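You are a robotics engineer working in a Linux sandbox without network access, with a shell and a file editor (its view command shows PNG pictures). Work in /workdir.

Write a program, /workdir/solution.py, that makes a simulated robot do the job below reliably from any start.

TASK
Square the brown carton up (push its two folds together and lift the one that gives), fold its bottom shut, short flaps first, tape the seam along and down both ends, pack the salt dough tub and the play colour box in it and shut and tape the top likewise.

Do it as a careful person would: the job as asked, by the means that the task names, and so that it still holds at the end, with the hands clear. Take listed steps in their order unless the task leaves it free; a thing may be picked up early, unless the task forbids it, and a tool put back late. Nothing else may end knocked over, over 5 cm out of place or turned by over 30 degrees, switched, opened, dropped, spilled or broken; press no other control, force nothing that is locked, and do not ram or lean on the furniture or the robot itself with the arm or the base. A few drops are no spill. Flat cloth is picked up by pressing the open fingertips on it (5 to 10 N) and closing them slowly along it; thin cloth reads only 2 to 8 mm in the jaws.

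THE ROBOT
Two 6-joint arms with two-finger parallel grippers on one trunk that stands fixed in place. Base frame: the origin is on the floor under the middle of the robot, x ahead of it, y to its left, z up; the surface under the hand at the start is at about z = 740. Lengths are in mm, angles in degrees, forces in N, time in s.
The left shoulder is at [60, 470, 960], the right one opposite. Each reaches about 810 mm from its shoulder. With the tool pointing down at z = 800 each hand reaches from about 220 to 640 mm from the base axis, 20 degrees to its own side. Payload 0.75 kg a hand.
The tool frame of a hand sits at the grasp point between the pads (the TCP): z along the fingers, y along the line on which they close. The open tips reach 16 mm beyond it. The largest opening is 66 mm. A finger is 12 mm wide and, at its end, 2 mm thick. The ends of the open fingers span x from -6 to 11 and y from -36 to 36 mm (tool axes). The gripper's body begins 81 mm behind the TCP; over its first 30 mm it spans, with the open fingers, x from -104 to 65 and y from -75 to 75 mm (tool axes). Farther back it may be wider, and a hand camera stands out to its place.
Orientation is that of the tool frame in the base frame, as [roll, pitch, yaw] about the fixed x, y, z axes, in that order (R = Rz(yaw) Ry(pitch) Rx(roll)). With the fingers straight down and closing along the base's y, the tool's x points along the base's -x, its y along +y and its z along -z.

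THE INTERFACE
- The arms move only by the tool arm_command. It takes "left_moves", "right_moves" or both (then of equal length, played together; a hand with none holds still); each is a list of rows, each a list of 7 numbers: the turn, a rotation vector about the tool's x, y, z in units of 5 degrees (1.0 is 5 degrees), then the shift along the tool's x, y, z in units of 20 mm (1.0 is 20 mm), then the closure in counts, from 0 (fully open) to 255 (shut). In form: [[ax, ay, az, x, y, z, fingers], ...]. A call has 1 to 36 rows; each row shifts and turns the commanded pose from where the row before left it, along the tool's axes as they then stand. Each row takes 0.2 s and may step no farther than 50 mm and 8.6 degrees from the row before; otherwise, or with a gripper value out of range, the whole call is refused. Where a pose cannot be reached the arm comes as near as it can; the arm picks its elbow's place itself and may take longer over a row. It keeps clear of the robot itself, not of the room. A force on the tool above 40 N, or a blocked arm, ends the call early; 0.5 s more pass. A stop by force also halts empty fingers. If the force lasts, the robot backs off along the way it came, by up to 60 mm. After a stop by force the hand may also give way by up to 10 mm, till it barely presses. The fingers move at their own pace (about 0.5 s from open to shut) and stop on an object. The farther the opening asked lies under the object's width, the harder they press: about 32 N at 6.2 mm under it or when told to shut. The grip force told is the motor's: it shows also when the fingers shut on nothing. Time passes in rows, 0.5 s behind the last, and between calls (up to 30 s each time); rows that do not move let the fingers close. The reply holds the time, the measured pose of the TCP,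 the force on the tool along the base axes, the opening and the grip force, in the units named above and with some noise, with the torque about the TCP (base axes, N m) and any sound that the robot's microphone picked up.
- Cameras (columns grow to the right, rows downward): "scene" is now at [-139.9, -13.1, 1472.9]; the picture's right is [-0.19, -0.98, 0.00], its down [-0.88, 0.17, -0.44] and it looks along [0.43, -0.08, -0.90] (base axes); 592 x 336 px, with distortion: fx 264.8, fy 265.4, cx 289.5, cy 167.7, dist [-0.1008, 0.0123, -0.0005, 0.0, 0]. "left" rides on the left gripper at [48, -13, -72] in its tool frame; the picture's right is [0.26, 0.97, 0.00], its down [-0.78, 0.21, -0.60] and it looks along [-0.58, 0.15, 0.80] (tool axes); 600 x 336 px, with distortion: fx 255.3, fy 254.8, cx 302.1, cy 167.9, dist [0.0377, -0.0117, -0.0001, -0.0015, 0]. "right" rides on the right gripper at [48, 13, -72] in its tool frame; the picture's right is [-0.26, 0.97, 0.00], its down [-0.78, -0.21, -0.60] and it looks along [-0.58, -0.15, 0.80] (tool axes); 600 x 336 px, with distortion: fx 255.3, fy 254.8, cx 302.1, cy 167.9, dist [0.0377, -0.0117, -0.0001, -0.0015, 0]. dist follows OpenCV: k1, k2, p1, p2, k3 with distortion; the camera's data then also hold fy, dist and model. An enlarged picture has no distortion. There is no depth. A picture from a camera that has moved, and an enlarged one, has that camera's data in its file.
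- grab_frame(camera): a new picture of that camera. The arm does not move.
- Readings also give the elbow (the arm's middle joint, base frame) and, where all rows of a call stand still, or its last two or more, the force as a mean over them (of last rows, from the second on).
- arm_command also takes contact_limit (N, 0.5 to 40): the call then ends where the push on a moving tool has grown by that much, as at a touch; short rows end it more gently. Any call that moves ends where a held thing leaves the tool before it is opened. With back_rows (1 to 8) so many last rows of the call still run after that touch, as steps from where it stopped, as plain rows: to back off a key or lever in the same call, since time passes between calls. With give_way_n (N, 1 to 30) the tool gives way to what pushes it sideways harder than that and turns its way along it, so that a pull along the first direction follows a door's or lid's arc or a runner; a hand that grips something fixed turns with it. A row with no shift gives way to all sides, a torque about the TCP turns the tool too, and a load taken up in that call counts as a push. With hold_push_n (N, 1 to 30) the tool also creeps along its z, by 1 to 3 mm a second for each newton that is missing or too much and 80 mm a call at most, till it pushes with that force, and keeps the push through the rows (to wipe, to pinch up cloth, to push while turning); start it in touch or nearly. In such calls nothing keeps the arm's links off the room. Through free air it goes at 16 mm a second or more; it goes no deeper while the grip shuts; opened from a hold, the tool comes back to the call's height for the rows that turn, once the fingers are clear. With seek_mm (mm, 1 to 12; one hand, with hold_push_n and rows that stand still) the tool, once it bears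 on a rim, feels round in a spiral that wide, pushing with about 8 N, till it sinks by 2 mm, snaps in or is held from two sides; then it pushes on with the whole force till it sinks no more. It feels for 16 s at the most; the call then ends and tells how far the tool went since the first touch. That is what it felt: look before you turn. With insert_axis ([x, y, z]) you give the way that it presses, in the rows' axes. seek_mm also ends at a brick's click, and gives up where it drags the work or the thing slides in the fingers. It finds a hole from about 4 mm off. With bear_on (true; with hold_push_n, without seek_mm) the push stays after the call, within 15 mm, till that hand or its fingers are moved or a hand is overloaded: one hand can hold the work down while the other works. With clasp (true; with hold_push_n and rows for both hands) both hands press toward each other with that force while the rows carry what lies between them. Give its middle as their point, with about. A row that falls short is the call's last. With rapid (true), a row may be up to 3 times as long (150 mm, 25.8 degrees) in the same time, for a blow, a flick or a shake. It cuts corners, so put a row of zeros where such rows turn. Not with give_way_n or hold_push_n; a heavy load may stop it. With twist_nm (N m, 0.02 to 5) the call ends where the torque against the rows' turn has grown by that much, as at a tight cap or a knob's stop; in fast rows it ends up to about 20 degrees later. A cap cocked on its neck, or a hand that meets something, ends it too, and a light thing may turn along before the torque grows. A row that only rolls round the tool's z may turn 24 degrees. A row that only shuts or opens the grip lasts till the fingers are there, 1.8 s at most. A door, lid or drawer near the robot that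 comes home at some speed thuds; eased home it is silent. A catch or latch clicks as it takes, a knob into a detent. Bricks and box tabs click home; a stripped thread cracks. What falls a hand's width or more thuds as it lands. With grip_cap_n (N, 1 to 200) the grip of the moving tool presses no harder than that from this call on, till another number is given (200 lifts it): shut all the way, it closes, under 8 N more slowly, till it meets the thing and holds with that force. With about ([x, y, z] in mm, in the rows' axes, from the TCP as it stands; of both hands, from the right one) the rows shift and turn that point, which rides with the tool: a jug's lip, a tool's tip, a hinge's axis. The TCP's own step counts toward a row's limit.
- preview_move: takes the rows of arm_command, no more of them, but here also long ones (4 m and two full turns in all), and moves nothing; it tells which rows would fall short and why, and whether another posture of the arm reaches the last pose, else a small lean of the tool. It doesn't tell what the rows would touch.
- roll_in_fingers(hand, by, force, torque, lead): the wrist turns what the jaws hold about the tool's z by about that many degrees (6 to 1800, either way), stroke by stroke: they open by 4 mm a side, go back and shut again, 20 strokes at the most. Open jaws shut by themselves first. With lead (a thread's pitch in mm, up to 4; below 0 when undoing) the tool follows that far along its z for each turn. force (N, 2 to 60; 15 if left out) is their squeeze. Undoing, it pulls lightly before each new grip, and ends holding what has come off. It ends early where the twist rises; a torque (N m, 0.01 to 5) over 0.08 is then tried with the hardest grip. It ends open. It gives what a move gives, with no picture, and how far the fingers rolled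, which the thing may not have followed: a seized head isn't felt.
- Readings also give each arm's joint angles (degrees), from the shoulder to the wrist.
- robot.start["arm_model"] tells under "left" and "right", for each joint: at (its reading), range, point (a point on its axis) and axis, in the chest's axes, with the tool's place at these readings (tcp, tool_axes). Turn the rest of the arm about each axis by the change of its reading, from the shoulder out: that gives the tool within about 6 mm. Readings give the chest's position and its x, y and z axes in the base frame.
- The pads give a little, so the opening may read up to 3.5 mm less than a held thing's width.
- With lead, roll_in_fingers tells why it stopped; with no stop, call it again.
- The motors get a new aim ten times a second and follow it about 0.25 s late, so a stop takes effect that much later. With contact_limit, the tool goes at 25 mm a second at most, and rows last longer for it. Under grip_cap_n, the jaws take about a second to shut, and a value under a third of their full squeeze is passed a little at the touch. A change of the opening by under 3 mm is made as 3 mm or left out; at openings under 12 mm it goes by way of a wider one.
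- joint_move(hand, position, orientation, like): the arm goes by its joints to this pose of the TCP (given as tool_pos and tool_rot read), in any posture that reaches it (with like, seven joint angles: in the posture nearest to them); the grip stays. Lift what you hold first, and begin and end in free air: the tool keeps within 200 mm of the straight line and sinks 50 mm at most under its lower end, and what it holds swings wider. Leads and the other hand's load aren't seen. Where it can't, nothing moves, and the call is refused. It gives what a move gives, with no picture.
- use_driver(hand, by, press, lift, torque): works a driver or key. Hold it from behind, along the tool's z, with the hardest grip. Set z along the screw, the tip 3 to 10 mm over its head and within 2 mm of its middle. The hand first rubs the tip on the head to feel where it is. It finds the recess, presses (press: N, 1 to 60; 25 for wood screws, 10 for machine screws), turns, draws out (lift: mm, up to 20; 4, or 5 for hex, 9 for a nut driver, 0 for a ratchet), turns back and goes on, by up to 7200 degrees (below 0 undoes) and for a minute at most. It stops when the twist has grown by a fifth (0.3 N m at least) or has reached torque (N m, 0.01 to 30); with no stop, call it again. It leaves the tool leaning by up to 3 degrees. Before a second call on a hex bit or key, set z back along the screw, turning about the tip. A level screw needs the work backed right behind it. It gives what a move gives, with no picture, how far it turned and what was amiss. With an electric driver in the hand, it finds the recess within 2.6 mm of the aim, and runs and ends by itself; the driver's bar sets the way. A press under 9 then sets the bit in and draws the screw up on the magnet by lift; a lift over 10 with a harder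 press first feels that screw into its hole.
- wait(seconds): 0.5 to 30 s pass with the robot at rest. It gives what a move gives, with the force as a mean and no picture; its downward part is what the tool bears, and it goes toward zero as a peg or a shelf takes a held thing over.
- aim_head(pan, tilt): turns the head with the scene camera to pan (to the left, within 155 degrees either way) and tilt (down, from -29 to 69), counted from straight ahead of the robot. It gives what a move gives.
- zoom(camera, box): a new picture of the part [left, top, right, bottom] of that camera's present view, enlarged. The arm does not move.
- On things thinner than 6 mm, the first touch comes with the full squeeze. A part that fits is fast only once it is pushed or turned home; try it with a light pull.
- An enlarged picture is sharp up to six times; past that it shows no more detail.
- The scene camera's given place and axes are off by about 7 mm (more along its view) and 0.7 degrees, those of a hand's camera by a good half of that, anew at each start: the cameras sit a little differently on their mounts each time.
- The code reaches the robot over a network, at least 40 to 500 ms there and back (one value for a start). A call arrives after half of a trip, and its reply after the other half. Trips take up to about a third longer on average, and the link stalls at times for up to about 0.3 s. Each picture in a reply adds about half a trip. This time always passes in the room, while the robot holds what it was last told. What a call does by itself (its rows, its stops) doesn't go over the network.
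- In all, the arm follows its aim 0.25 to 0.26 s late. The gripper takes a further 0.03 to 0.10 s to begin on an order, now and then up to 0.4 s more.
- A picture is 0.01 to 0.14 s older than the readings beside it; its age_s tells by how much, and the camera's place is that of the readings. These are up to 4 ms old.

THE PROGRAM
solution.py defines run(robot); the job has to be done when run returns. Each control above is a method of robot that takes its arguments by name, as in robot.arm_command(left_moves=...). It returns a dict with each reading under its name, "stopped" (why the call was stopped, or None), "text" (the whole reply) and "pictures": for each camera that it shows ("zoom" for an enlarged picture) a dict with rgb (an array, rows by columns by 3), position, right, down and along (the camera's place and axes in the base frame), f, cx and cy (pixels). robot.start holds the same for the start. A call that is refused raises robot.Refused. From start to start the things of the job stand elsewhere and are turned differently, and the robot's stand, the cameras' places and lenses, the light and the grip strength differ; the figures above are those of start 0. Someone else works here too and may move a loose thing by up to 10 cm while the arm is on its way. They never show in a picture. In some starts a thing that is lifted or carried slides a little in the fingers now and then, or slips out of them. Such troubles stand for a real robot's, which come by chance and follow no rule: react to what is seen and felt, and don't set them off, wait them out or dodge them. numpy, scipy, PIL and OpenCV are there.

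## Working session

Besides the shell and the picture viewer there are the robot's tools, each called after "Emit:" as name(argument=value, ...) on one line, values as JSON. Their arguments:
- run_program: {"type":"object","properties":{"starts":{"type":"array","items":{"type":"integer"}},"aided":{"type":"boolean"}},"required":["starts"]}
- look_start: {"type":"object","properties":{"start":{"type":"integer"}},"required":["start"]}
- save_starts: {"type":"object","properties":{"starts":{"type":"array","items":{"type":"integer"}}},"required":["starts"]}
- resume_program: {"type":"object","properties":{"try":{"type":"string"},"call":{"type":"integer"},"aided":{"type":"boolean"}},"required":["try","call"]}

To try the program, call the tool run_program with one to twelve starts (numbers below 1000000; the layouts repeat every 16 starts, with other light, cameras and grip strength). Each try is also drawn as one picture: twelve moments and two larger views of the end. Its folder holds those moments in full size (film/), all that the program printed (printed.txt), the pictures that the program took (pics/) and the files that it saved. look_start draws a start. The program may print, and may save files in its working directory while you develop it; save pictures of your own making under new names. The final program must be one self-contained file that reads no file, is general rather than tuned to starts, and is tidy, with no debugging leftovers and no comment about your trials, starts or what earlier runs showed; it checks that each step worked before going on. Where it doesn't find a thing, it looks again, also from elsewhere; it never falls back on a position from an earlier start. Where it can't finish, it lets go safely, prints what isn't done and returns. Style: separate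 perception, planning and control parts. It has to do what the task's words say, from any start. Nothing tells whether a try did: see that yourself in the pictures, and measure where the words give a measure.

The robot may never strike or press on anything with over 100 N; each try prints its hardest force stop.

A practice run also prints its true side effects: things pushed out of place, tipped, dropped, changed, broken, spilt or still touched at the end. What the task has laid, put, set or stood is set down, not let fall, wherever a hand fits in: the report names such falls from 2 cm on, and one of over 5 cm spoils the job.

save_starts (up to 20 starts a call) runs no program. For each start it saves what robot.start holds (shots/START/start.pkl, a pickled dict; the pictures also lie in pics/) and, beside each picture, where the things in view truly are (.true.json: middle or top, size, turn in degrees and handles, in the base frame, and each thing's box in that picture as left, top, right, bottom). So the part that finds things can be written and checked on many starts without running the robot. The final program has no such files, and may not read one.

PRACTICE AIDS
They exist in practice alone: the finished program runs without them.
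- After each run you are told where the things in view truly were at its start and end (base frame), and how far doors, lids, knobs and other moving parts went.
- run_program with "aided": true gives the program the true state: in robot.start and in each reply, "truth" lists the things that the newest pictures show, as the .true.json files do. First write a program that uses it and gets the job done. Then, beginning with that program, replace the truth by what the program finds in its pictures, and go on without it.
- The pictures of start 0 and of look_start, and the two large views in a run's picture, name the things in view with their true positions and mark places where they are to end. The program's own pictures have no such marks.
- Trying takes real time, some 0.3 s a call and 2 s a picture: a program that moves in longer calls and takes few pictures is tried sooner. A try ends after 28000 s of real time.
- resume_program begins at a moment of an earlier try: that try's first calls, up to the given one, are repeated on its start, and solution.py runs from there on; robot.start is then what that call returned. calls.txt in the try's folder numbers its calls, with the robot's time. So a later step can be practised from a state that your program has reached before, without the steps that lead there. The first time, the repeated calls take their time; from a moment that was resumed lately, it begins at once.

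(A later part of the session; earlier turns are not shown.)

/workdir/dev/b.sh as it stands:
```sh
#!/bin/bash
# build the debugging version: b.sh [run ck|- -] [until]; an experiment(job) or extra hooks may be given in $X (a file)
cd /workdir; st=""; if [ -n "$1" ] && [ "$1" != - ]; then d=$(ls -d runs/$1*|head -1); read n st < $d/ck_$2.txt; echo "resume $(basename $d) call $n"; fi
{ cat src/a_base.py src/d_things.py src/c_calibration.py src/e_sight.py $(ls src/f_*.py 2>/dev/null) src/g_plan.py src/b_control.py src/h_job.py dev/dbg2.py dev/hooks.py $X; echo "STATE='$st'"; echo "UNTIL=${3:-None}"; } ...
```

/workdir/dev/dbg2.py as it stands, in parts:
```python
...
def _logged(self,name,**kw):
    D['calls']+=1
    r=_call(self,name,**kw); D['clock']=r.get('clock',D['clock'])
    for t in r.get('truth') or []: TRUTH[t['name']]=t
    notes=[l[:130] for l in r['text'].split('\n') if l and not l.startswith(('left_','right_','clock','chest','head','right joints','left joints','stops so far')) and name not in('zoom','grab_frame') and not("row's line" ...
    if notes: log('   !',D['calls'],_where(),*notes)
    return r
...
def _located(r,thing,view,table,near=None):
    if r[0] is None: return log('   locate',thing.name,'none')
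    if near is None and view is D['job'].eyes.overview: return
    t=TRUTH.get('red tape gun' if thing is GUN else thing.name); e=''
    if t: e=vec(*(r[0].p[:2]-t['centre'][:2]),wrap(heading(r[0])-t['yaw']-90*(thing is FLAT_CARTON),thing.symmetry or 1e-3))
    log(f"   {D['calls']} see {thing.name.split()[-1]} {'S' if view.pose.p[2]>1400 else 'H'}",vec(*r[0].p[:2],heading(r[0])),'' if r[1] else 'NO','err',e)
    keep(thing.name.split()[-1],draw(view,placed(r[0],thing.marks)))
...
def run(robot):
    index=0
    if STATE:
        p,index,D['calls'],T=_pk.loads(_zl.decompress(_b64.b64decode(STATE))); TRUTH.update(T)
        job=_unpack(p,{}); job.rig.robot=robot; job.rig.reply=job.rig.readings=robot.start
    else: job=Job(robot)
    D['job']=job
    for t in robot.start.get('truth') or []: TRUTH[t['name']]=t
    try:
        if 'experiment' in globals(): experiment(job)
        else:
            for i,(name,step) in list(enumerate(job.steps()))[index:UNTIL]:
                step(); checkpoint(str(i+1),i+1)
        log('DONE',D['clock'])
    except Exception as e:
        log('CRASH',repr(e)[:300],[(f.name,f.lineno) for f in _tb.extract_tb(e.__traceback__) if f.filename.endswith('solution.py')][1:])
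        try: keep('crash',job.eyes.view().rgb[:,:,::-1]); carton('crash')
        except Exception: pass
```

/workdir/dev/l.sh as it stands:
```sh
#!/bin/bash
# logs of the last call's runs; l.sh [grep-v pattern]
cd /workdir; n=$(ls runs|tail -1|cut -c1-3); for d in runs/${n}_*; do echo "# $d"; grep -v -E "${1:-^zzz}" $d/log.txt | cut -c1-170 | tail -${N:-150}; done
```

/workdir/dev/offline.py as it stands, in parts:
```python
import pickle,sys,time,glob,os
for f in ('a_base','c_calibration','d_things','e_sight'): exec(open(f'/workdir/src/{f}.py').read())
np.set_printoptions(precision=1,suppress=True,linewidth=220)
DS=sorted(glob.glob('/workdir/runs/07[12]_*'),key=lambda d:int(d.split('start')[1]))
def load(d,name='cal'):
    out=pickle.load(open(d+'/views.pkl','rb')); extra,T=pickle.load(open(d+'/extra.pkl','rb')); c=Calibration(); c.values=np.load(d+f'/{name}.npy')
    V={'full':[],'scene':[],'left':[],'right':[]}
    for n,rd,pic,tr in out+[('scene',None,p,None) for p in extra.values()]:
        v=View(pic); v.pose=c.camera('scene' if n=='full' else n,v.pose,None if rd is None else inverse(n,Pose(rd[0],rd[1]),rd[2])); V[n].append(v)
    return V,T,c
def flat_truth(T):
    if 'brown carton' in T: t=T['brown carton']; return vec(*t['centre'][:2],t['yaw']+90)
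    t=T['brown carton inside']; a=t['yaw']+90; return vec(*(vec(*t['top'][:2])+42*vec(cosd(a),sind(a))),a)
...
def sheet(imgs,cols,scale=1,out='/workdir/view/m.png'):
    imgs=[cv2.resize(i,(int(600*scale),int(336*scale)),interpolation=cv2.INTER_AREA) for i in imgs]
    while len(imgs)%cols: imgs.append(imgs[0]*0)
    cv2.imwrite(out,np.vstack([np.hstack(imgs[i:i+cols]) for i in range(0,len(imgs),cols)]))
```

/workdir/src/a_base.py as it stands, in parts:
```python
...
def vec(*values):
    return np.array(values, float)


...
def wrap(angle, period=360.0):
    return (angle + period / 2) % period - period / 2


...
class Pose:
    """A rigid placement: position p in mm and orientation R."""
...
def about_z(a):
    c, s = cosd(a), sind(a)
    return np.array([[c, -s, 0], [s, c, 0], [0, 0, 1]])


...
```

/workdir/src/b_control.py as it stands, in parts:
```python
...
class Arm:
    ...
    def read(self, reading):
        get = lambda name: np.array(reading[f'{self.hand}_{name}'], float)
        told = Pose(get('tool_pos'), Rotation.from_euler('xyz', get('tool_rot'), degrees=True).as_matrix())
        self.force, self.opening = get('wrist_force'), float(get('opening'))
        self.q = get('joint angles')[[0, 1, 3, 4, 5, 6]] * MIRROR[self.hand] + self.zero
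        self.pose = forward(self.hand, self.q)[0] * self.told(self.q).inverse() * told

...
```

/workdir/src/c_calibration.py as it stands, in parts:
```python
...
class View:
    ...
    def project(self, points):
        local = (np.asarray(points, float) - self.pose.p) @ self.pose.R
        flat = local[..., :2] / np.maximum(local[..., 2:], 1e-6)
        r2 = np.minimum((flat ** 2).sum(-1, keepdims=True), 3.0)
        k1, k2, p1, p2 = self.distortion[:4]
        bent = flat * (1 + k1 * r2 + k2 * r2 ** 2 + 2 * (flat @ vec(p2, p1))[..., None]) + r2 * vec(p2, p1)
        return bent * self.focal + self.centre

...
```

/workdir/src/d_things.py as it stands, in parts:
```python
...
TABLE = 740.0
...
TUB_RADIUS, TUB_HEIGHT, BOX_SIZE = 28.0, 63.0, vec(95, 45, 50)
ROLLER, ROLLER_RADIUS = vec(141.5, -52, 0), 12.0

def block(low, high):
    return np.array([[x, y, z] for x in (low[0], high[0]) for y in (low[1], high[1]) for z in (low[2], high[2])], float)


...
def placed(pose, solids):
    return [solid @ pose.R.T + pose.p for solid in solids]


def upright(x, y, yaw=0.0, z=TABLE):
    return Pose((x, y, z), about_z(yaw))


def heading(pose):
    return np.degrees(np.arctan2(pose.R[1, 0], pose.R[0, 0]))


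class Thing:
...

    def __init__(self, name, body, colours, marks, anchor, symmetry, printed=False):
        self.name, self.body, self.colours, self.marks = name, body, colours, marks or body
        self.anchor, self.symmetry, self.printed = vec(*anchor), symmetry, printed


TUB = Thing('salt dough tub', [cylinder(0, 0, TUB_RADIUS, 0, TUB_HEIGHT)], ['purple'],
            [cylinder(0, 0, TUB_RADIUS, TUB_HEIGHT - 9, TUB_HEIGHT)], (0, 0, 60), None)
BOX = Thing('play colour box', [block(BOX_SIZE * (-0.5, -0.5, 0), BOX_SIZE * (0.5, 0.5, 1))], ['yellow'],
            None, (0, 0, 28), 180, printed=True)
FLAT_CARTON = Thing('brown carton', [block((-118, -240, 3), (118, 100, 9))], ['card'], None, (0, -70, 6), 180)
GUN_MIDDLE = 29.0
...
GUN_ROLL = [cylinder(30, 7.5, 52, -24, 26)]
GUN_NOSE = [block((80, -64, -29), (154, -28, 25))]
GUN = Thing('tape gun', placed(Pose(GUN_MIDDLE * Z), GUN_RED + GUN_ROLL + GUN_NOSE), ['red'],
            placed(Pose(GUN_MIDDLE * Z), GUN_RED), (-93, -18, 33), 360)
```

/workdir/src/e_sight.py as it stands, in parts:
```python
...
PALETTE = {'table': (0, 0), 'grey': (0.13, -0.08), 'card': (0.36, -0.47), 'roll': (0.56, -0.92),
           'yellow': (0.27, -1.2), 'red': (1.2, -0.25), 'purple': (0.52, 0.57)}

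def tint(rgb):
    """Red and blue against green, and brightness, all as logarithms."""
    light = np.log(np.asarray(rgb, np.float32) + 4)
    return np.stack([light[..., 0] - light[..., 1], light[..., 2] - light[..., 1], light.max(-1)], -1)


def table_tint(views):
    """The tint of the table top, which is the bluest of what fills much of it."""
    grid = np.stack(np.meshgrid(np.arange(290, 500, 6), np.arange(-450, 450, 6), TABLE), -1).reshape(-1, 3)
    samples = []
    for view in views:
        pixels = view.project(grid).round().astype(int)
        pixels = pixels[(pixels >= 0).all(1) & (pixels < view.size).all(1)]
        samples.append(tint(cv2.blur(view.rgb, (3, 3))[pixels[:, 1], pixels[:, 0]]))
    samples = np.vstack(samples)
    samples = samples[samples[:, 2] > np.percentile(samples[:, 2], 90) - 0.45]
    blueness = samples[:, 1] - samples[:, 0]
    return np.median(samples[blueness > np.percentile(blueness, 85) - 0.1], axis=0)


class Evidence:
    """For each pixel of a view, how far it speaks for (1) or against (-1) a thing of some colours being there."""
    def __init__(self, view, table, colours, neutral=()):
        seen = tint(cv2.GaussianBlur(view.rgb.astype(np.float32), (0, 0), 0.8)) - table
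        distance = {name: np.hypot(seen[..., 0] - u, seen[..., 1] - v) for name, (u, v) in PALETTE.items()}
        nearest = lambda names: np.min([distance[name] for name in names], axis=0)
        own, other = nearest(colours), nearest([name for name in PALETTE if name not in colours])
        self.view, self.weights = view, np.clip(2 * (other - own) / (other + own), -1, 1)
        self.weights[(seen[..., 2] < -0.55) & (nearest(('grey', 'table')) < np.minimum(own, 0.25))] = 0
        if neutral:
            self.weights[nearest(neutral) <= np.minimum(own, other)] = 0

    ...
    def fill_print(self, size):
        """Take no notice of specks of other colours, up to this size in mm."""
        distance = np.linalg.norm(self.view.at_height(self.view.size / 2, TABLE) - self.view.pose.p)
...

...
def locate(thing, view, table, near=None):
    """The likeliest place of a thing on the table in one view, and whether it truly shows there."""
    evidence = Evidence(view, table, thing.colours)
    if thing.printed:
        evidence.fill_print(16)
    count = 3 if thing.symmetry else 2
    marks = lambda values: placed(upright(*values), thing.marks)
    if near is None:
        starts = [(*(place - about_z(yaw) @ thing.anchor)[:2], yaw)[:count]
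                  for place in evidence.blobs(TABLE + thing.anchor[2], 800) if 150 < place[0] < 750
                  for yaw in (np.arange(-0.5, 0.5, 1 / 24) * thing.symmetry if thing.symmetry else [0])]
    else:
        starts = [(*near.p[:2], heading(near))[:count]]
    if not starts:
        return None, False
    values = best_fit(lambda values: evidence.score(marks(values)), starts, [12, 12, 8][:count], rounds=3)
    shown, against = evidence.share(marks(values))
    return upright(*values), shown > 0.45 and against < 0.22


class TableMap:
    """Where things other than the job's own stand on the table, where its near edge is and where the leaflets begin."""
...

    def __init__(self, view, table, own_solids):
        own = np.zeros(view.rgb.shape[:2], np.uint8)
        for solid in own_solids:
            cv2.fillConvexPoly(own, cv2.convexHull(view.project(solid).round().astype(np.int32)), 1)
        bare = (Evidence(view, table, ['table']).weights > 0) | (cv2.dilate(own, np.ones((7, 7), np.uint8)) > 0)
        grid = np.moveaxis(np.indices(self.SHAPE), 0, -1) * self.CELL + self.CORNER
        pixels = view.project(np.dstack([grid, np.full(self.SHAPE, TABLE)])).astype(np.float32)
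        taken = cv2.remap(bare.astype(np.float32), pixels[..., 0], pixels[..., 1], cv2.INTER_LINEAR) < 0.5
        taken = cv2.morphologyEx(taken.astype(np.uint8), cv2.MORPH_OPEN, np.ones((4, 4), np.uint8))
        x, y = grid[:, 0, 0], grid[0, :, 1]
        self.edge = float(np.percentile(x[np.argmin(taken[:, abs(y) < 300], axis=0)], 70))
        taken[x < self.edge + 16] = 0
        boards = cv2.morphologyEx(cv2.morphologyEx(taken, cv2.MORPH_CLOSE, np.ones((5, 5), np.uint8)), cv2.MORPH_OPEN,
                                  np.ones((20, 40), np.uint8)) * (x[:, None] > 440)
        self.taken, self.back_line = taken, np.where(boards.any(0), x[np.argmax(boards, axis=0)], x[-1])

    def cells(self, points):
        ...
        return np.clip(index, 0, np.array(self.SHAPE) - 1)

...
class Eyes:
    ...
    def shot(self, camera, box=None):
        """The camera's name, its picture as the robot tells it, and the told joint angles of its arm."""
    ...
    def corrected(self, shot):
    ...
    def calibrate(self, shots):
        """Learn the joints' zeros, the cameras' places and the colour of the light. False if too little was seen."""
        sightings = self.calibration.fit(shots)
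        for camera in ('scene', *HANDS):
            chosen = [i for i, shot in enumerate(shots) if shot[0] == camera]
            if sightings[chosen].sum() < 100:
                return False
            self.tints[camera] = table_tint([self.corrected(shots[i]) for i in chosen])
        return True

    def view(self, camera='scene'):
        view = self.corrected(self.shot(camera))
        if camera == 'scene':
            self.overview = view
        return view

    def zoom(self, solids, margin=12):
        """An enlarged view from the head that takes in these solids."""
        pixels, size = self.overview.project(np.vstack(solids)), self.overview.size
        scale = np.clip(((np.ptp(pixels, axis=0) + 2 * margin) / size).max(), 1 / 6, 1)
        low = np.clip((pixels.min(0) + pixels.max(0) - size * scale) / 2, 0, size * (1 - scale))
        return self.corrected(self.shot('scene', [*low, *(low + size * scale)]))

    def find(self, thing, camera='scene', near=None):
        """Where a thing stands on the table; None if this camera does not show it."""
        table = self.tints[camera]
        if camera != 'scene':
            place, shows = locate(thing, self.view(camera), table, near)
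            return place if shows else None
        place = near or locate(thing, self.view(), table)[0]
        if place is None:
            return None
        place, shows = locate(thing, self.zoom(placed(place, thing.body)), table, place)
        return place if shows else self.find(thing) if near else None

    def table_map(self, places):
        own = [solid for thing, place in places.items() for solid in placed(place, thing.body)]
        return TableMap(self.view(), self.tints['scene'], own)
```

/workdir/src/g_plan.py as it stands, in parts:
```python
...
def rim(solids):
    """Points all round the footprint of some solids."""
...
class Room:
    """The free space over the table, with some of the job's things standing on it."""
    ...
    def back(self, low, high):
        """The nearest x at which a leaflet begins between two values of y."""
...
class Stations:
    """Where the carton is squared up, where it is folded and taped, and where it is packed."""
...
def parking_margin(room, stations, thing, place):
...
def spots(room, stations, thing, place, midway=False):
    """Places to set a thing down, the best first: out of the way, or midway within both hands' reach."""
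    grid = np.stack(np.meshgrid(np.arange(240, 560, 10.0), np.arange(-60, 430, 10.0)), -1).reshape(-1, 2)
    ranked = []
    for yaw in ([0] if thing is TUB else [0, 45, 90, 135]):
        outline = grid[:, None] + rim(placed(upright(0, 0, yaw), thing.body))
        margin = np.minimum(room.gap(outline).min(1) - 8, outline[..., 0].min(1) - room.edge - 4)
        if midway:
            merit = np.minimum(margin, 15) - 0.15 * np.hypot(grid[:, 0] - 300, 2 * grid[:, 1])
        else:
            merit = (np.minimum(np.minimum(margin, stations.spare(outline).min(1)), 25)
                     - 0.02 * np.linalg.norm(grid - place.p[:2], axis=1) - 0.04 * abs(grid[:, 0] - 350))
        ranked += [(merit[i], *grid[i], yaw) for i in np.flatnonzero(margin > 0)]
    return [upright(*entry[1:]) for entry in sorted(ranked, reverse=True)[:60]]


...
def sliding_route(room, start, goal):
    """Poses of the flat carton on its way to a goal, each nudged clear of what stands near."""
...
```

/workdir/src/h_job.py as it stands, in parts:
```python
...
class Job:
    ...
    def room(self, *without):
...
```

Emit:
run_program(starts=[11,14], aided=true)

```text
start 11: the program ran to its end; ended at 199 s after 147 calls; force stops 1, the hardest at 46 N; side effects: none; picture: runs/073_start11/film.png
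truly, at the start (base frame, mm): brown carton middle [403.0, -195.0, 742.0], turned -90.0 degrees; salt dough tub middle [414.0, 79.0, 771.0], turned 88.0 degrees; brown carton inside top [361.0, -195.0, 813.0], turned -90.0 degrees; play colour box middle [519.0, -40.0, 765.0], turned -175.0 degrees; brown carton back wall middle [403.0, -335.0, 751.0], turned to 178.0 degrees (shut 90.0, open 0.0); brown carton back top flap middle [487.0, -335.0, 751.0], turned to 0.0 degrees (shut 90.0, open 0.0); brown carton back bottom flap middle [319.0, -335.0, 751.0], turned to 0.0 degrees (shut 90.0, open 0.0); brown carton left wall middle [403.0, -165.0, 748.0], turned to 2.0 degrees (shut 90.0, open 0.0); brown carton front top flap middle [487.0, -195.0, 742.0], turned to 0.0 degrees (shut 90.0, open 0.0); brown carton front bottom flap middle [319.0, -195.0, 742.0], turned to 0.0 degrees (shut 90.0, open 0.0); brown carton left top flap middle [483.0, -165.0, 748.0], turned to 0.0 degrees (shut 90.0, open 0.0); brown carton left bottom flap middle [323.0, -165.0, 748.0], turned to 0.0 degrees (shut 90.0, open 0.0); noodle die middle [328.0, 250.0, 747.0], turned 90.0 degrees; pin cap middle [423.0, 250.0, 749.0], turned 90.0 degrees; red tape gun middle [442.0, -571.0, 769.0], turned 10.0 degrees; press piston middle [528.0, 245.0, 777.0], turned 90.0 degrees
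truly, at the end (base frame, mm): salt dough tub middle [423.0, 231.0, 771.0], turned 88.0 degrees; brown carton inside top [361.0, -195.0, 813.0], turned -90.0 degrees; play colour box middle [543.0, 339.0, 835.0], turned -147.0 degrees; star die middle [338.0, 340.0, 747.0], turned 90.0 degrees; lever knob middle [433.0, 340.0, 757.0], turned 90.0 degrees; noodle die middle [328.0, 250.0, 747.0], turned 90.0 degrees; brown carton back bottom flap middle [319.0, -335.0, 751.0], turned to 0.0 degrees (shut 90.0, open 0.0); pin cap middle [425.0, 268.0, 749.0], turned 90.0 degrees; brown carton back wall middle [403.0, -335.0, 751.0], turned to 178.0 degrees (shut 90.0, open 0.0); press barrel middle [536.0, 332.0, 775.0], turned 91.0 degrees; press stand middle [486.0, 465.0, 837.0], turned -90.0 degrees; brown carton back top flap middle [487.0, -335.0, 751.0], turned to 0.0 degrees (shut 90.0, open 0.0); press piston middle [528.0, 245.0, 777.0], turned 90.0 degrees; red tape gun middle [442.0, -571.0, 769.0], turned 10.0 degrees; brown carton front bottom flap middle [319.0, -195.0, 742.0], turned to 0.0 degrees (shut 90.0, open 0.0); pivot pin middle [443.0, 595.0, 780.0], turned 90.0 degrees
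truly, parts that move: brown carton back wall turns from 90 (shut) to 0 (open) degrees: 178 at the start, 178 to 178 on the way, 178 at the end; brown carton back top flap turns from 90 (shut) to 0 (open) degrees: 0 at the start, 0 to 0 on the way, 0 at the end; brown carton back bottom flap turns from 90 (shut) to 0 (open) degrees: 0 at the start, 0 to 0 on the way, 0 at the end; brown carton left wall turns from 90 (shut) to 0 (open) degrees: 2 at the start, 2 to 2 on the way, 2 at the end; brown carton front top flap turns from 90 (shut) to 0 (open) degrees: 0 at the start, 0 to 0 on the way, 0 at the end; brown carton front bottom flap turns from 90 (shut) to 0 (open) degrees: 0 at the start, 0 to 0 on the way, 0 at the end; brown carton left top flap turns from 90 (shut) to 0 (open) degrees: 0 at the start, 0 to 0 on the way, 0 at the end; brown carton left bottom flap turns from 90 (shut) to 0 (open) degrees: 0 at the start, 0 to 0 on the way, 0 at the end

start 14: the program ran to its end; ended at 122 s after 69 calls; force stops 0; side effects: none; picture: runs/073_start14/film.png
truly, at the start (base frame, mm): salt dough tub middle [338.0, 45.0, 771.0], turned -177.0 degrees; brown carton inside top [455.0, -121.0, 813.0], turned -139.0 degrees; play colour box middle [340.0, 219.0, 765.0], turned -21.0 degrees; brown carton back bottom flap middle [321.0, -180.0, 751.0], turned to 0.0 degrees (shut 90.0, open 0.0); brown carton back wall middle [376.0, -244.0, 751.0], turned to 178.0 degrees (shut 90.0, open 0.0); brown carton left bottom flap middle [453.0, -72.0, 748.0], turned to 0.0 degrees (shut 90.0, open 0.0); brown carton front bottom flap middle [427.0, -89.0, 742.0], turned to 0.0 degrees (shut 90.0, open 0.0); brown carton back top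 flap middle [431.0, -307.0, 751.0], turned to 0.0 degrees (shut 90.0, open 0.0); noodle die middle [328.0, 350.0, 747.0], turned 90.0 degrees; pin cap middle [423.0, 350.0, 749.0], turned 90.0 degrees; brown carton left wall middle [505.0, -133.0, 748.0], turned to 2.0 degrees (shut 90.0, open 0.0); press piston middle [528.0, 345.0, 777.0], turned 90.0 degrees; brown carton front top flap middle [537.0, -216.0, 742.0], turned to 0.0 degrees (shut 90.0, open 0.0); brown carton left top flap middle [557.0, -193.0, 748.0], turned to 0.0 degrees (shut 90.0, open 0.0); star die middle [338.0, 440.0, 747.0], turned 90.0 degrees; red tape gun middle [469.0, -436.0, 769.0], turned -1.0 degrees
truly, at the end (base frame, mm): salt dough tub middle [338.0, 45.0, 771.0], turned -177.0 degrees; brown carton inside top [455.0, -121.0, 813.0], turned -139.0 degrees; play colour box middle [340.0, 219.0, 765.0], turned -21.0 degrees; pivot pin middle [443.0, 695.0, 780.0], turned 90.0 degrees; catch dish middle [328.0, 690.0, 751.0], turned 90.0 degrees; star die middle [338.0, 440.0, 747.0], turned 90.0 degrees; press stand middle [486.0, 565.0, 837.0], turned -90.0 degrees; pin block middle [443.0, 695.0, 762.0], turned -90.0 degrees; lever knob middle [433.0, 440.0, 757.0], turned 90.0 degrees; red tape gun middle [469.0, -436.0, 769.0], turned -1.0 degrees; noodle die middle [328.0, 350.0, 747.0], turned 90.0 degrees; press barrel middle [538.0, 435.0, 775.0], turned 90.0 degrees; press lever middle [456.0, 775.0, 756.0], turned -86.0 degrees; pin cap middle [423.0, 350.0, 749.0], turned 90.0 degrees; brown carton right top flap middle [405.0, -324.0, 744.0], turned to -0.0 degrees (shut 90.0, open 0.0); brown carton back top flap middle [431.0, -307.0, 751.0], turned to 0.0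 degrees (shut 90.0, open 0.0)
truly, parts that move: brown carton back bottom flap turns from 90 (shut) to 0 (open) degrees: 0 at the start, 0 to 0 on the way, 0 at the end; brown carton back wall turns from 90 (shut) to 0 (open) degrees: 178 at the start, 178 to 178 on the way, 178 at the end; brown carton left bottom flap turns from 90 (shut) to 0 (open) degrees: 0 at the start, 0 to 0 on the way, 0 at the end; brown carton front bottom flap turns from 90 (shut) to 0 (open) degrees: 0 at the start, 0 to 0 on the way, 0 at the end; brown carton back top flap turns from 90 (shut) to 0 (open) degrees: 0 at the start, 0 to 0 on the way, 0 at the end; brown carton left wall turns from 90 (shut) to 0 (open) degrees: 2 at the start, 2 to 2 on the way, 2 at the end; brown carton front top flap turns from 90 (shut) to 0 (open) degrees: 0 at the start, 0 to 0 on the way, 0 at the end; brown carton left top flap turns from 90 (shut) to 0 (open) degrees: 0 at the start, 0 to 0 on the way, 0 at the end
```

```bash
cd /workdir; dev/l.sh
```

```text
# runs/073_start11
== ck 1 call 41 t=48
   43 see carton S [ 401.2 -194.1    1.4]  err [-1.8  0.9  1.4]
   45 see gun S [ 447.9 -564.2   10.2]  err [5.9 6.8 0.2]
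   47 see tub S [413.7  78.9   0. ]  err [-0.3 -0.1  0. ]
   49 see box S [516.9 -39.    3.4]  err [-2.1  1.  -1.6]
== ck 2 call 52 t=67
   53 see tub S [414.   79.2   0. ]  err [-0.   0.2  0. ]
   55 see tub H [414.5  79.5   0. ]  err [0.5 0.5 0. ]
   72 see tub S [422.  230.6   0. ]  err [-1.  -0.4  0. ]
   73 see box S [516.3 -38.9   3.8]  err [-2.7  1.1 -1.2]
   78 see box H [514.9 -38.5   2.7] NO err [-4.1  1.5 -2.3]
   79 see box S [515.8 -38.9   3.6]  err [-3.2  1.1 -1.4]
   86 see box S [516.9 -39.1   3.3]  err [-2.1  0.9 -1.7]
   91 see box H [515.1 -38.3   2.6] NO err [-3.9  1.7 -2.4]
   92 see box S [516.  -38.9   3.7]  err [-3.   1.1 -1.3]
   99 see box S [516.5 -38.9   3.9]  err [-2.5  1.1 -1.1]
   104 see box H [514.6 -38.1   2.7] NO err [-4.4  1.9 -2.3]
   105 see box S [515.7 -38.8   4. ]  err [-3.3  1.2 -1. ]
   121 see box S [313.6   3.6  -0.4]  err [-2.4  0.6 -1.4]
   126 see box H [312.7   4.2   0.9]  err [-3.3  1.2 -0.1]
   ! 133 set_down:1004 stopped in row 1 (left hand): the force on the tool passed its limit at 46 N (the readings are from after the stop); the commanded
   139 see box S [614.4 369.8  45.3]  err [67.4 31.8 -0.7]
   144 see box H [560.8 387.9  39.3]  err [17.8 48.9  6.3]
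CRASH Failed('the play colour box cannot be moved out of the way') [('make_room', 1033), ('park', 1029)]
   T crash ([403.0, -195.0, 742.0], -90.0, 0) lw=2
# runs/073_start14
== ck 1 call 41 t=70
   43 see carton S [ 480.  -151.4  -48.6]  err [-2.   0.6  0.4]
   45 see gun S [ 475.4 -431.2   -0.4]  err [6.4 4.8 0.6]
   47 see tub S [338.4  45.4   0. ]  err [ 0.4  0.4 -0. ]
   locate play colour box none
   locate play colour box none
   52 see box S [354.8 457.2  43.3] NO err [ 14.8 238.2  64.3]
   55 see box H [  574.5 -1918.5   -66.2] NO err [  234.5 -2137.5   -45.2]
   57 see box S [321.8 423.1  43.8] NO err [-18.2 204.1  64.8]
   locate play colour box none
   62 see box S [352.8 458.6  45.2] NO err [ 12.8 239.6  66.2]
   locate play colour box none
   67 see box S [352.7 458.6  45.3] NO err [ 12.7 239.6  66.3]
CRASH Failed('the play colour box is not to be seen') [('survey', 937), ('find', 956)]
   T crash ([482.0, -152.0, 742.0], -139.0, 0) lw=2
```

```bash
cd /workdir; cat > dev/col2.py <<'E'
exec(open('/workdir/dev/offline.py').read())
imgs=[]
for i in (14,11,5,6):
    V,T,c=load(DS[i]); tab=table_tint(V['full'])
    for v in (V['scene'][2],V['scene'][5]):
        t=tint(cv2.GaussianBlur(v.rgb.astype(np.float32),(0,0),.8))-tab
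        imgs+=[v.rgb[:,:,::-1],np.clip(np.dstack([t[...,1]*100+128,t[...,2]*0+128,t[...,0]*200+128]),0,255).astype(np.uint8)] if i in(14,11) else []
    b=T['play colour box']; B=Pose(b['centre'],about_z(b['yaw'])); v=V['scene'][5]
    e=Evidence(v,tab,['yellow']); t=tint(cv2.GaussianBlur(v.rgb.astype(np.float32),(0,0),.8))-tab
    m=(t[...,1]<-.7)&(t[...,0]<.6); print(i,np.percentile(t[m],[5,50,95],axis=0).round(2).T.tolist())
    v=V['scene'][2]; t=tint(cv2.GaussianBlur(v.rgb.astype(np.float32),(0,0),.8))-tab
    for n in ('pin cap','press barrel','press piston'):
        if n in T: u=v.project(np.array(T[n]['centre'])).astype(int); print('  ',n,np.median(t[u[1]-3:u[1]+4,u[0]-3:u[0]+4].reshape(-1,3),0).round(2).tolist(),end='')
    g=v.project(np.array([[x,y,740] for x in range(300,560,8) for y in range(100,420,8)])).astype(int); g=g[(g>0).all(1)&(g<v.size).all(1)]; s=t[g[:,1],g[:,0]]; s=s[np.hypot(s[:,0],s[:,1])<.2]; print('\n   table',np.percentile(s,[1,50,99],axis=0).round(2).T.tolist())
sheet(imgs,4,.64)
E
python3 dev/col2.py
```

```text
14 [[0.2, 0.23, 0.26], [-1.18, -1.08, -0.74], [-0.54, 0.25, 0.26]]
   pin cap [0.10999999940395355, -0.07000000029802322, -1.0800000429153442]   press barrel [-0.6299999952316284, 0.550000011920929, -0.27000001072883606]   press piston [0.07999999821186066, -0.07999999821186066, -0.15000000596046448]
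   table [[-0.01, -0.0, 0.09], [-0.09, 0.0, 0.04], [-0.56, 0.03, 0.07]]
11 [[0.23, 0.27, 0.29], [-1.29, -1.22, -0.84], [-0.32, 0.1, 0.14]]
   pin cap [0.10999999940395355, -0.10000000149011612, -1.25]   press barrel [-0.6700000166893005, 0.5600000023841858, -0.18000000715255737]   press piston [0.09000000357627869, -0.09000000357627869, -0.28999999165534973]
   table [[-0.03, -0.01, 0.11], [-0.08, 0.01, 0.07], [-0.73, -0.13, -0.05]]
5 [[0.22, 0.24, 0.32], [-1.26, -1.04, -0.77], [-0.53, -0.04, 0.07]]
   pin cap [0.10999999940395355, -0.05999999865889549, -1.1699999570846558]   press barrel [-0.6399999856948853, 0.5299999713897705, -0.1899999976158142]   press piston [0.10999999940395355, -0.10000000149011612, -0.10999999940395355]
   table [[-0.03, -0.0, 0.1], [-0.08, 0.0, 0.04], [-0.75, -0.04, 0.01]]
6 [[0.23, 0.27, 0.28], [-1.33, -1.2, -0.85], [-0.29, 0.31, 0.34]]
   pin cap [0.11999999731779099, -0.07999999821186066, -1.090000033378601]   press barrel [-0.6200000047683716, 0.5400000214576721, -0.1899999976158142]   press piston [0.10999999940395355, -0.10000000149011612, -0.10999999940395355]
   table [[-0.02, -0.0, 0.07], [-0.09, -0.0, 0.03], [-0.66, -0.01, 0.05]]
```

View /workdir/view/m.png

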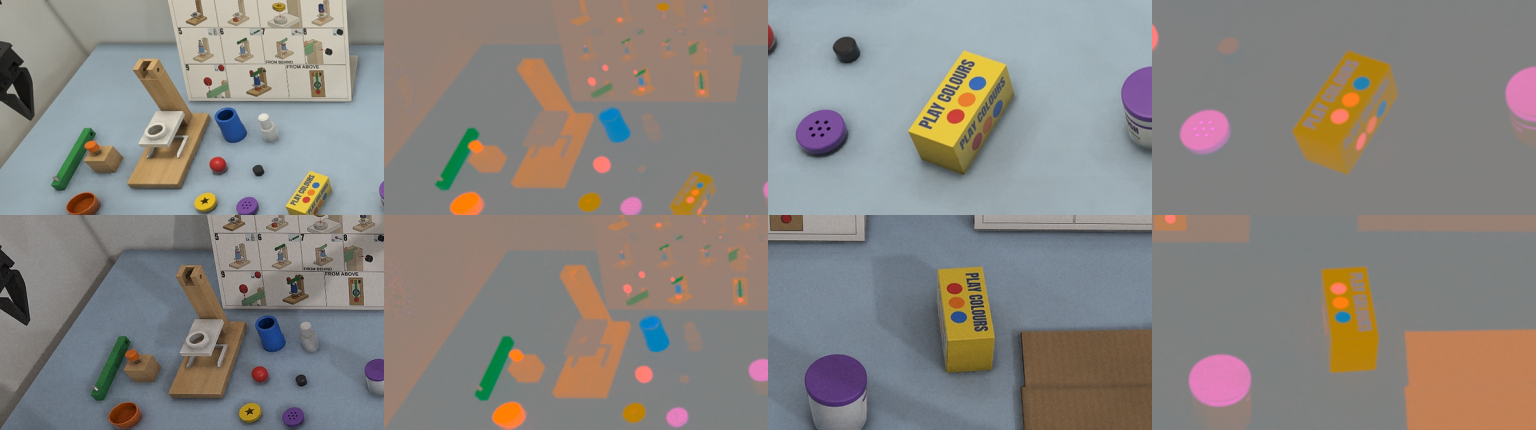

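```bash
cd /workdir; python3 - <<'E'
s=open('src/e_sight.py').read()
s=s.replace("""'yellow': (0.27, -1.2), 'red': (1.2, -0.25), 'purple': (0.52, 0.57)}""","""'yellow': (0.22, -0.98), 'red': (1.2, -0.25), 'purple': (0.52, 0.57), 'blue': (-0.63, 0.55)}
ZONES = {'left': block((220, -100, TABLE), (700, 480, TABLE)), 'middle': block((180, -440, TABLE), (740, 220, TABLE)),
         'right': block((220, -760, TABLE), (720, -180, TABLE))}""")
s=s.replace("""        seen = tint(cv2.GaussianBlur(view.rgb.astype(np.float32), (0, 0), 0.8)) - table
""","""        seen = tints(view, table)
""")
s=s.replace('''def table_tint(''','''def tints(view, table):
    """The tint of each pixel against that of the table."""
    return tint(cv2.GaussianBlur(view.rgb.astype(np.float32), (0, 0), 0.9)) - table


def table_tint(''')
s=s.replace("evidence.fill_print(16)","evidence.fill_print(22)")
a=s.index("    def __init__(self, view, table, own_solids):"); b=s.index("        x, y = grid[:, 0, 0]")
s=s[:a]+'''    def __init__(self, views, table, own_solids):
        grid = np.moveaxis(np.indices(self.SHAPE), 0, -1) * self.CELL + self.CORNER
        taken = np.ones(self.SHAPE, np.uint8)
        for view in views:
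            seen = tints(view, table)
            own = np.zeros(seen.shape[:2], np.uint8)
            for solid in own_solids:
                cv2.fillConvexPoly(own, cv2.convexHull(view.project(solid).round().astype(np.int32)), 1)
            bare = (np.hypot(seen[..., 0], seen[..., 1]) < 0.075) & (seen[..., 2] > -0.85)
            bare |= cv2.dilate(own, np.ones((13, 13), np.uint8)) > 0
            pixels = view.project(np.dstack([grid, np.full(self.SHAPE, TABLE)])).round().astype(int)
            shown = (pixels >= 0).all(-1) & (pixels < view.size).all(-1)
            taken[shown] = ~bare[pixels[shown, 1], pixels[shown, 0]]
        taken = cv2.morphologyEx(taken, cv2.MORPH_OPEN, np.ones((3, 3), np.uint8))
'''+s[b:]
a=s.index("    def view(self, camera='scene'):"); b=s.index("    def zoom(self")
s=s[:a]+'''    def view(self, camera):
        return self.corrected(self.shot(camera))

'''+s[b:]
s=s.replace('''            self.tints[camera] = table_tint([self.corrected(shots[i]) for i in chosen])
''','''            self.tints[camera] = table_tint([self.corrected(shots[i]) for i in chosen])
        self.overview = self.view('scene')
''')
a=s.index("    def find(self, thing")
s=s[:a]+'''    def find(self, thing, camera='scene', near=None):
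        """Where a thing stands on the table; None if this camera does not show it."""
        table = self.tints[camera]
        if camera != 'scene':
            place, shows = locate(thing, self.view(camera), table, near)
            return place if shows else None
        for zone in [None] * (near is not None) + sorted(ZONES, key=lambda name: name != thing.zone):
            place = locate(thing, self.zoom([ZONES[zone]], 0), table)[0] if zone else near
            if place is not None:
                place, shows = locate(thing, self.zoom(placed(place, thing.body)), table, place)
                if shows:
                    return place
        return None

    def table_map(self, places):
        own = [solid for thing, place in places.items() for solid in placed(place, thing.body)]
        views = [self.view('scene')] + [self.zoom([ZONES[zone]], 0) for zone in ('middle', 'left')]
        return TableMap(views, self.tints['scene'], own)
'''
open('src/e_sight.py','w').write(s)
s=open('src/d_things.py').read()
s=s.replace("symmetry, printed=False):","symmetry, zone, printed=False):").replace("self.symmetry, self.printed = vec(*anchor), symmetry, printed","self.symmetry, self.zone, self.printed = vec(*anchor), symmetry, zone, printed")
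s=s.replace("(0, 0, 60), None)","(0, 0, 60), None, 'left')").replace("180, printed=True","180, 'left', printed=True").replace("(0, -70, 6), 180)","(0, -70, 6), 180, 'middle')").replace("33), 360)","33), 360, 'right')")
open('src/d_things.py','w').write(s)
s=open('dev/dbg2.py').read()
s=s.replace("if near is None and view is D['job'].eyes.overview: return","if near is None and view.pose.p[2]>1400: return").replace("job.eyes.view().rgb","job.eyes.view('scene').rgb")
s=s.replace("""not("row's line" in l and 'contact_limit' in kw)]""","""not(r['stopped'] and _sys._getframe(3).f_code.co_name=='touch')]""")
s=s.replace("notes=[l[:130]","tch=r.get('stopped') and _sys._getframe(3).f_code.co_name=='touch'\n    notes=[l[:130]").replace("not(r['stopped'] and _sys._getframe(3).f_code.co_name=='touch')]","not tch]")
open('dev/dbg2.py','w').write(s)
s=open('dev/offline.py').read()
s=s.replace("('a_base','c_calibration','d_things','e_sight')","('a_base','d_things','c_calibration','e_sight','g_plan')")
open('dev/offline.py','w').write(s)
E
cat > dev/test_find.py <<'E'
exec(open('/workdir/dev/offline.py').read())
imgs=[];maps=[]
for d in DS:
    V,T,c=load(d); full=V['full'][0]; tab=table_tint(V['scene'][:4]); s=d[-7:]; t0=time.time(); own=[]; places={}
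    inside=lambda P,th:[v for v in V['scene'] if all(((u>0)&(u<v.size)).all() for u in [v.project(np.vstack(placed(P,th.marks)))])]
    for th,n in ((TUB,'salt dough tub'),(BOX,'play colour box'),(GUN,'red tape gun'),(FLAT_CARTON,None)):
        tr=flat_truth(T) if n is None else vec(*T[n]['centre'][:2],T[n]['yaw']) if n in T else None
        zs=inside(upright(*tr),th) if tr is not None else []
        P,ok=locate(th,min(zs,key=lambda v:v.focal[0]) if zs else full,tab)
        if P is None: s+=' NONE'; continue
        zs=inside(P,th)
        if zs:
            v=max(zs,key=lambda v:v.focal[0]); P,ok=locate(th,v,tab,P); s+=' '+'NO'*(not ok)
        own+=placed(P,th.body); places[th]=P
        if tr is not None: e=vec(*P.p[:2],heading(P))-tr; e[2]=wrap(e[2],th.symmetry) if th.symmetry else 0; s+=f' {e}'
    M=TableMap([full]+V['scene'][:4],tab,own); room=Room(M,places); S=Stations(Room(M,{}),places[GUN]); print(s,'edge',M.edge,'back',room.back(-250,100),S.squaring.p[:2],S.taping.p[0],S.packing.p[0])
    pickle.dump((M.__dict__,{t.name:(p.p,p.R) for t,p in places.items()}),open(d+'/map.pkl','wb'))
    m=np.dstack([(room.distance>0)*200]*3).astype(np.uint8); m[((M.back_line-100)/4).astype(int).clip(0,174),np.arange(350)]=(0,0,255)
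    for th in (TUB,BOX):
        r=Room(M,{t:p for t,p in places.items() if t is not th and t is not FLAT_CARTON})
        if parking_margin(r,S,th,places[th])<=2: places[th]=spots(Room(M,{t:p for t,p in places.items() if t is not th}),S,th,places[th])[0]
        u=M.cells(rim(placed(places[th],th.body))); m[u[:,0],u[:,1]]=(255,0,255) if th is TUB else (0,255,255); print('      ',places[th].p[:2],round(parking_margin(r,S,th,places[th])),end='')
    for P in sliding_route(Room(M,{t:p for t,p in places.items() if t is not FLAT_CARTON}),places[FLAT_CARTON],S.squaring)[::3]+[S.squaring]: u=M.cells(rim(placed(P,FLAT_CARTON.body))); m[u[:,0],u[:,1]]=(0,160,0)
    print(); maps.append(m[::-1,::-1])
b=np.vstack([np.hstack(maps[i:i+4]) for i in range(0,16,4)])
cv2.imwrite('/workdir/view/m.png',b)
E
python3 dev/test_find.py | paste - - | cut -c1-215
```

```text
_start0  [-3.9  0.4  0. ]  [-4.2 -1.3  1. ]  [-2.4  1.2 -0.1]  [-7.8 -1.9  1.3] edge 228.0 back 628.0 [400. -57.] 350.0 345.0	       [350. 260.] 34       [460. 260.] 26
_start1  [-5.9 -1.1  0. ]  [-9.5 -2.8  1.3]  [-4.5  6.5  0. ]  [-9.3 -0.5  0.2] edge 216.0 back 500.0 [365. -80.] 328.0 336.0	       [350. 230.] 27       [470. 200.] 28
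_start2  [2.9 5.  0. ]  [ 2.   6.8 -0.8]  [12.5  8.6  0.9]  [3.  4.3 1.4] edge 288.0 back 724.0 [400.  15.] 376.0 383.0	       [350. 330.] 25       [470. 320.] 27
_start3  [ 0.1 -3.1  0. ]  [-3.  -5.6 -0.6]  [ 0.   3.9 -0.2]  [-4.6 -2.9  0.2] edge 232.0 back 672.0 [400.  -71.4] 350.0 345.0	       [350. 240.] 28       [460. 240.] 26
_start4  [-12.9   3.8   0. ]  [-13.7   2.7   2.2]  [ 5.3 14.5  1. ]  [-9.1  7.1  1.5] edge 220.0 back 528.0 [393.    9.4] 350.0 345.0	       [401.1 318.8] 26       [310. 270.] 28
_start5  [2.9 1.8 0. ]  [0.7 2.9 0.5]  [10.2  2.2  0.6]  [1.4 0.4 2.1] edge 236.0 back 680.0 [400. -80.] 350.0 345.0	       [330. 220.] 25       [440. 230.] 28
_start6  [2.3 2.1 0. ]  [-0.9  0.3  2.9]  [9.6 5.6 1.1]  [-1.   0.7  1. ] edge 284.0 back 664.0 [400. -80.] 372.0 379.0	       [615.3 198.1] 20       [429.1 217.3] 10
_start7  [ 5.1 -4.8  0. ]  [ 4.8 -6.1 -0.6]  [-0.2 -2.3 -1.4]  [-1.  -5.8  0.3] edge 288.0 back 636.0 [400.  12.] 376.0 383.0	       [350. 320.] 25       [440. 340.] 26
_start8  [ 8.3 -0.8  0. ]  [ 9.2 -0.7 -1.3]  [11.5  6.1 -0. ]  [6.2 0.2 0.6] edge 292.0 back 740.0 [400.  -58.7] 380.0 387.0	       [350. 250.] 26       [502.2 261.3] 39
_start9  [-6.4 -0.2  0. ]  [-10.1  -0.1  -0.9]  [-4.5  9.   0.2]  [-11.1   1.4   1.7] edge 212.0 back 548.0 [400. -80.] 350.0 345.0	       [330. 200.] 16       [490. 190.] 12
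start10  [ 5.5 -6.   0. ]  [ 4.6 -7.5  0.1]  [ 4.4  0.6 -0.5]  [ 1.3 -5.2  1. ] edge 228.0 back 628.0 [400.  -13.4] 350.0 345.0	       [350. 300.] 30       [460. 300.] 26
start11  [0.7 0.4 0. ]  [-1.7  1.  -1.4]  [4.7 7.5 0.1]  [-2.2  2.   1. ] edge 232.0 back 656.0 [400. -80.] 350.0 345.0	       [300. 420.] 27       [310. 190.] 12
start12  [ 6.9 -2.8  0. ]  [ 4.3 -6.8 -0.7]  [ 8.5  7.2 -0.5]  [5.  0.1 0.4] edge 240.0 back 684.0 [400.   10.2] 350.0 345.0	       [350. 320.] 27       [470.3 289.2] 16
start13  [ 0.2 -1.1  0. ]  [-0.5 -3.4 -0.3] [ 3.   1.4 -0.4]  [-3.2 -2.3  0.9] edge 232.0 back 676.0 [400. -80.] 350.0 345.0	       [320. 210.] 26       [430. 230.] 28
start14  [1.2 1.6 0. ]  [-2.5  0.2  0.4]  [5.5 5.5 0.6] [ 4.3  1.5 -1. ] edge 232.0 back 696.0 [400.  -61.2] 350.0 345.0	       [390. 290.] 24       [300. 230.] 32
start15  [-2.8  1.1  0. ]  [-4.6  0.6 -2.8]  [-1.6  7.7  0.3]  [-6.4 -0.2  0.8] edge 280.0 back 704.0 [400.  -40.1] 368.0 375.0	       [350. 270.] 27       [460. 270.] 26
```

View /workdir/view/m.png

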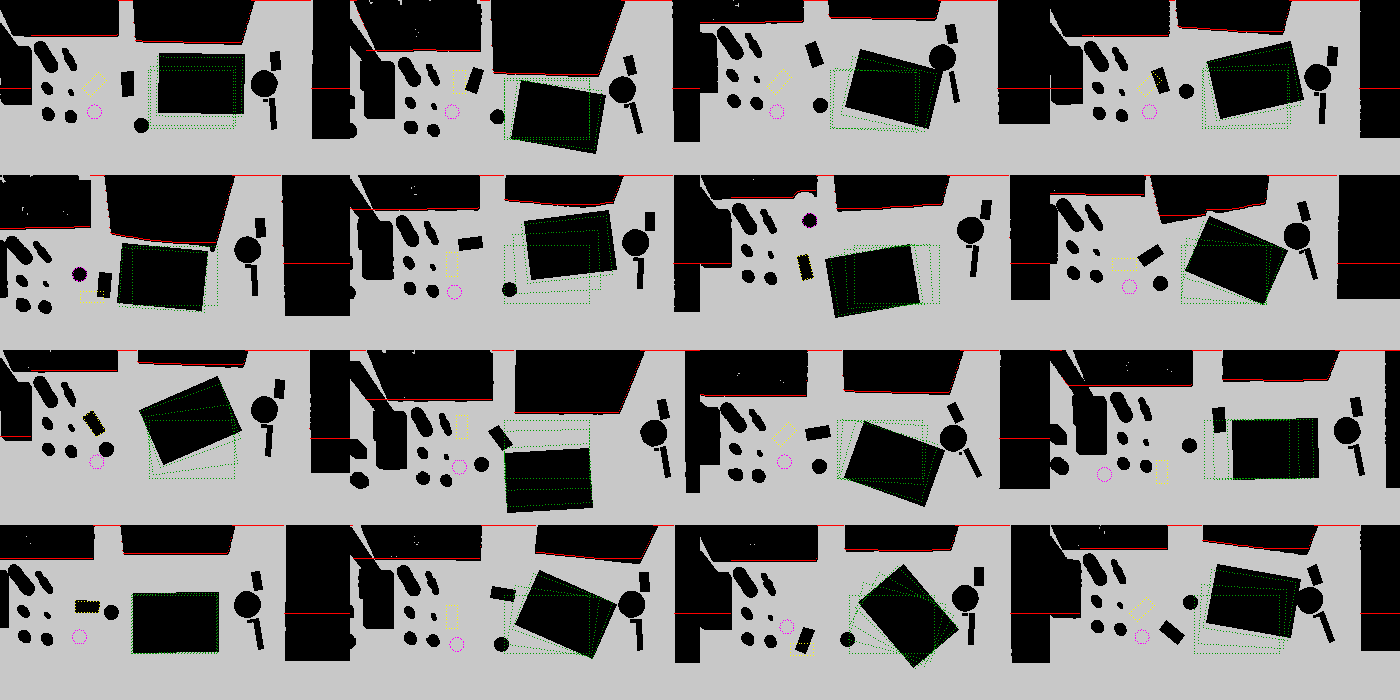

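```bash
cd /workdir; sed -i 's/vec(141.5, -52, 0), 12.0/vec(137.5, -54.5, 0), 12.0/; s/block((80, -64, -29), (154, -28, 25))/block((76, -67, -29), (150, -30, 25))/' src/d_things.py; sed -i 's/np.arange(-60, 430, 10.0)/np.arange(-60, 370, 10.0)/; s/stations.spare(outline).min(1)), 25)/stations.spare(outline).min(1)), 20)/' src/g_plan.py; dev/b.sh
```

```text
(no output)
```

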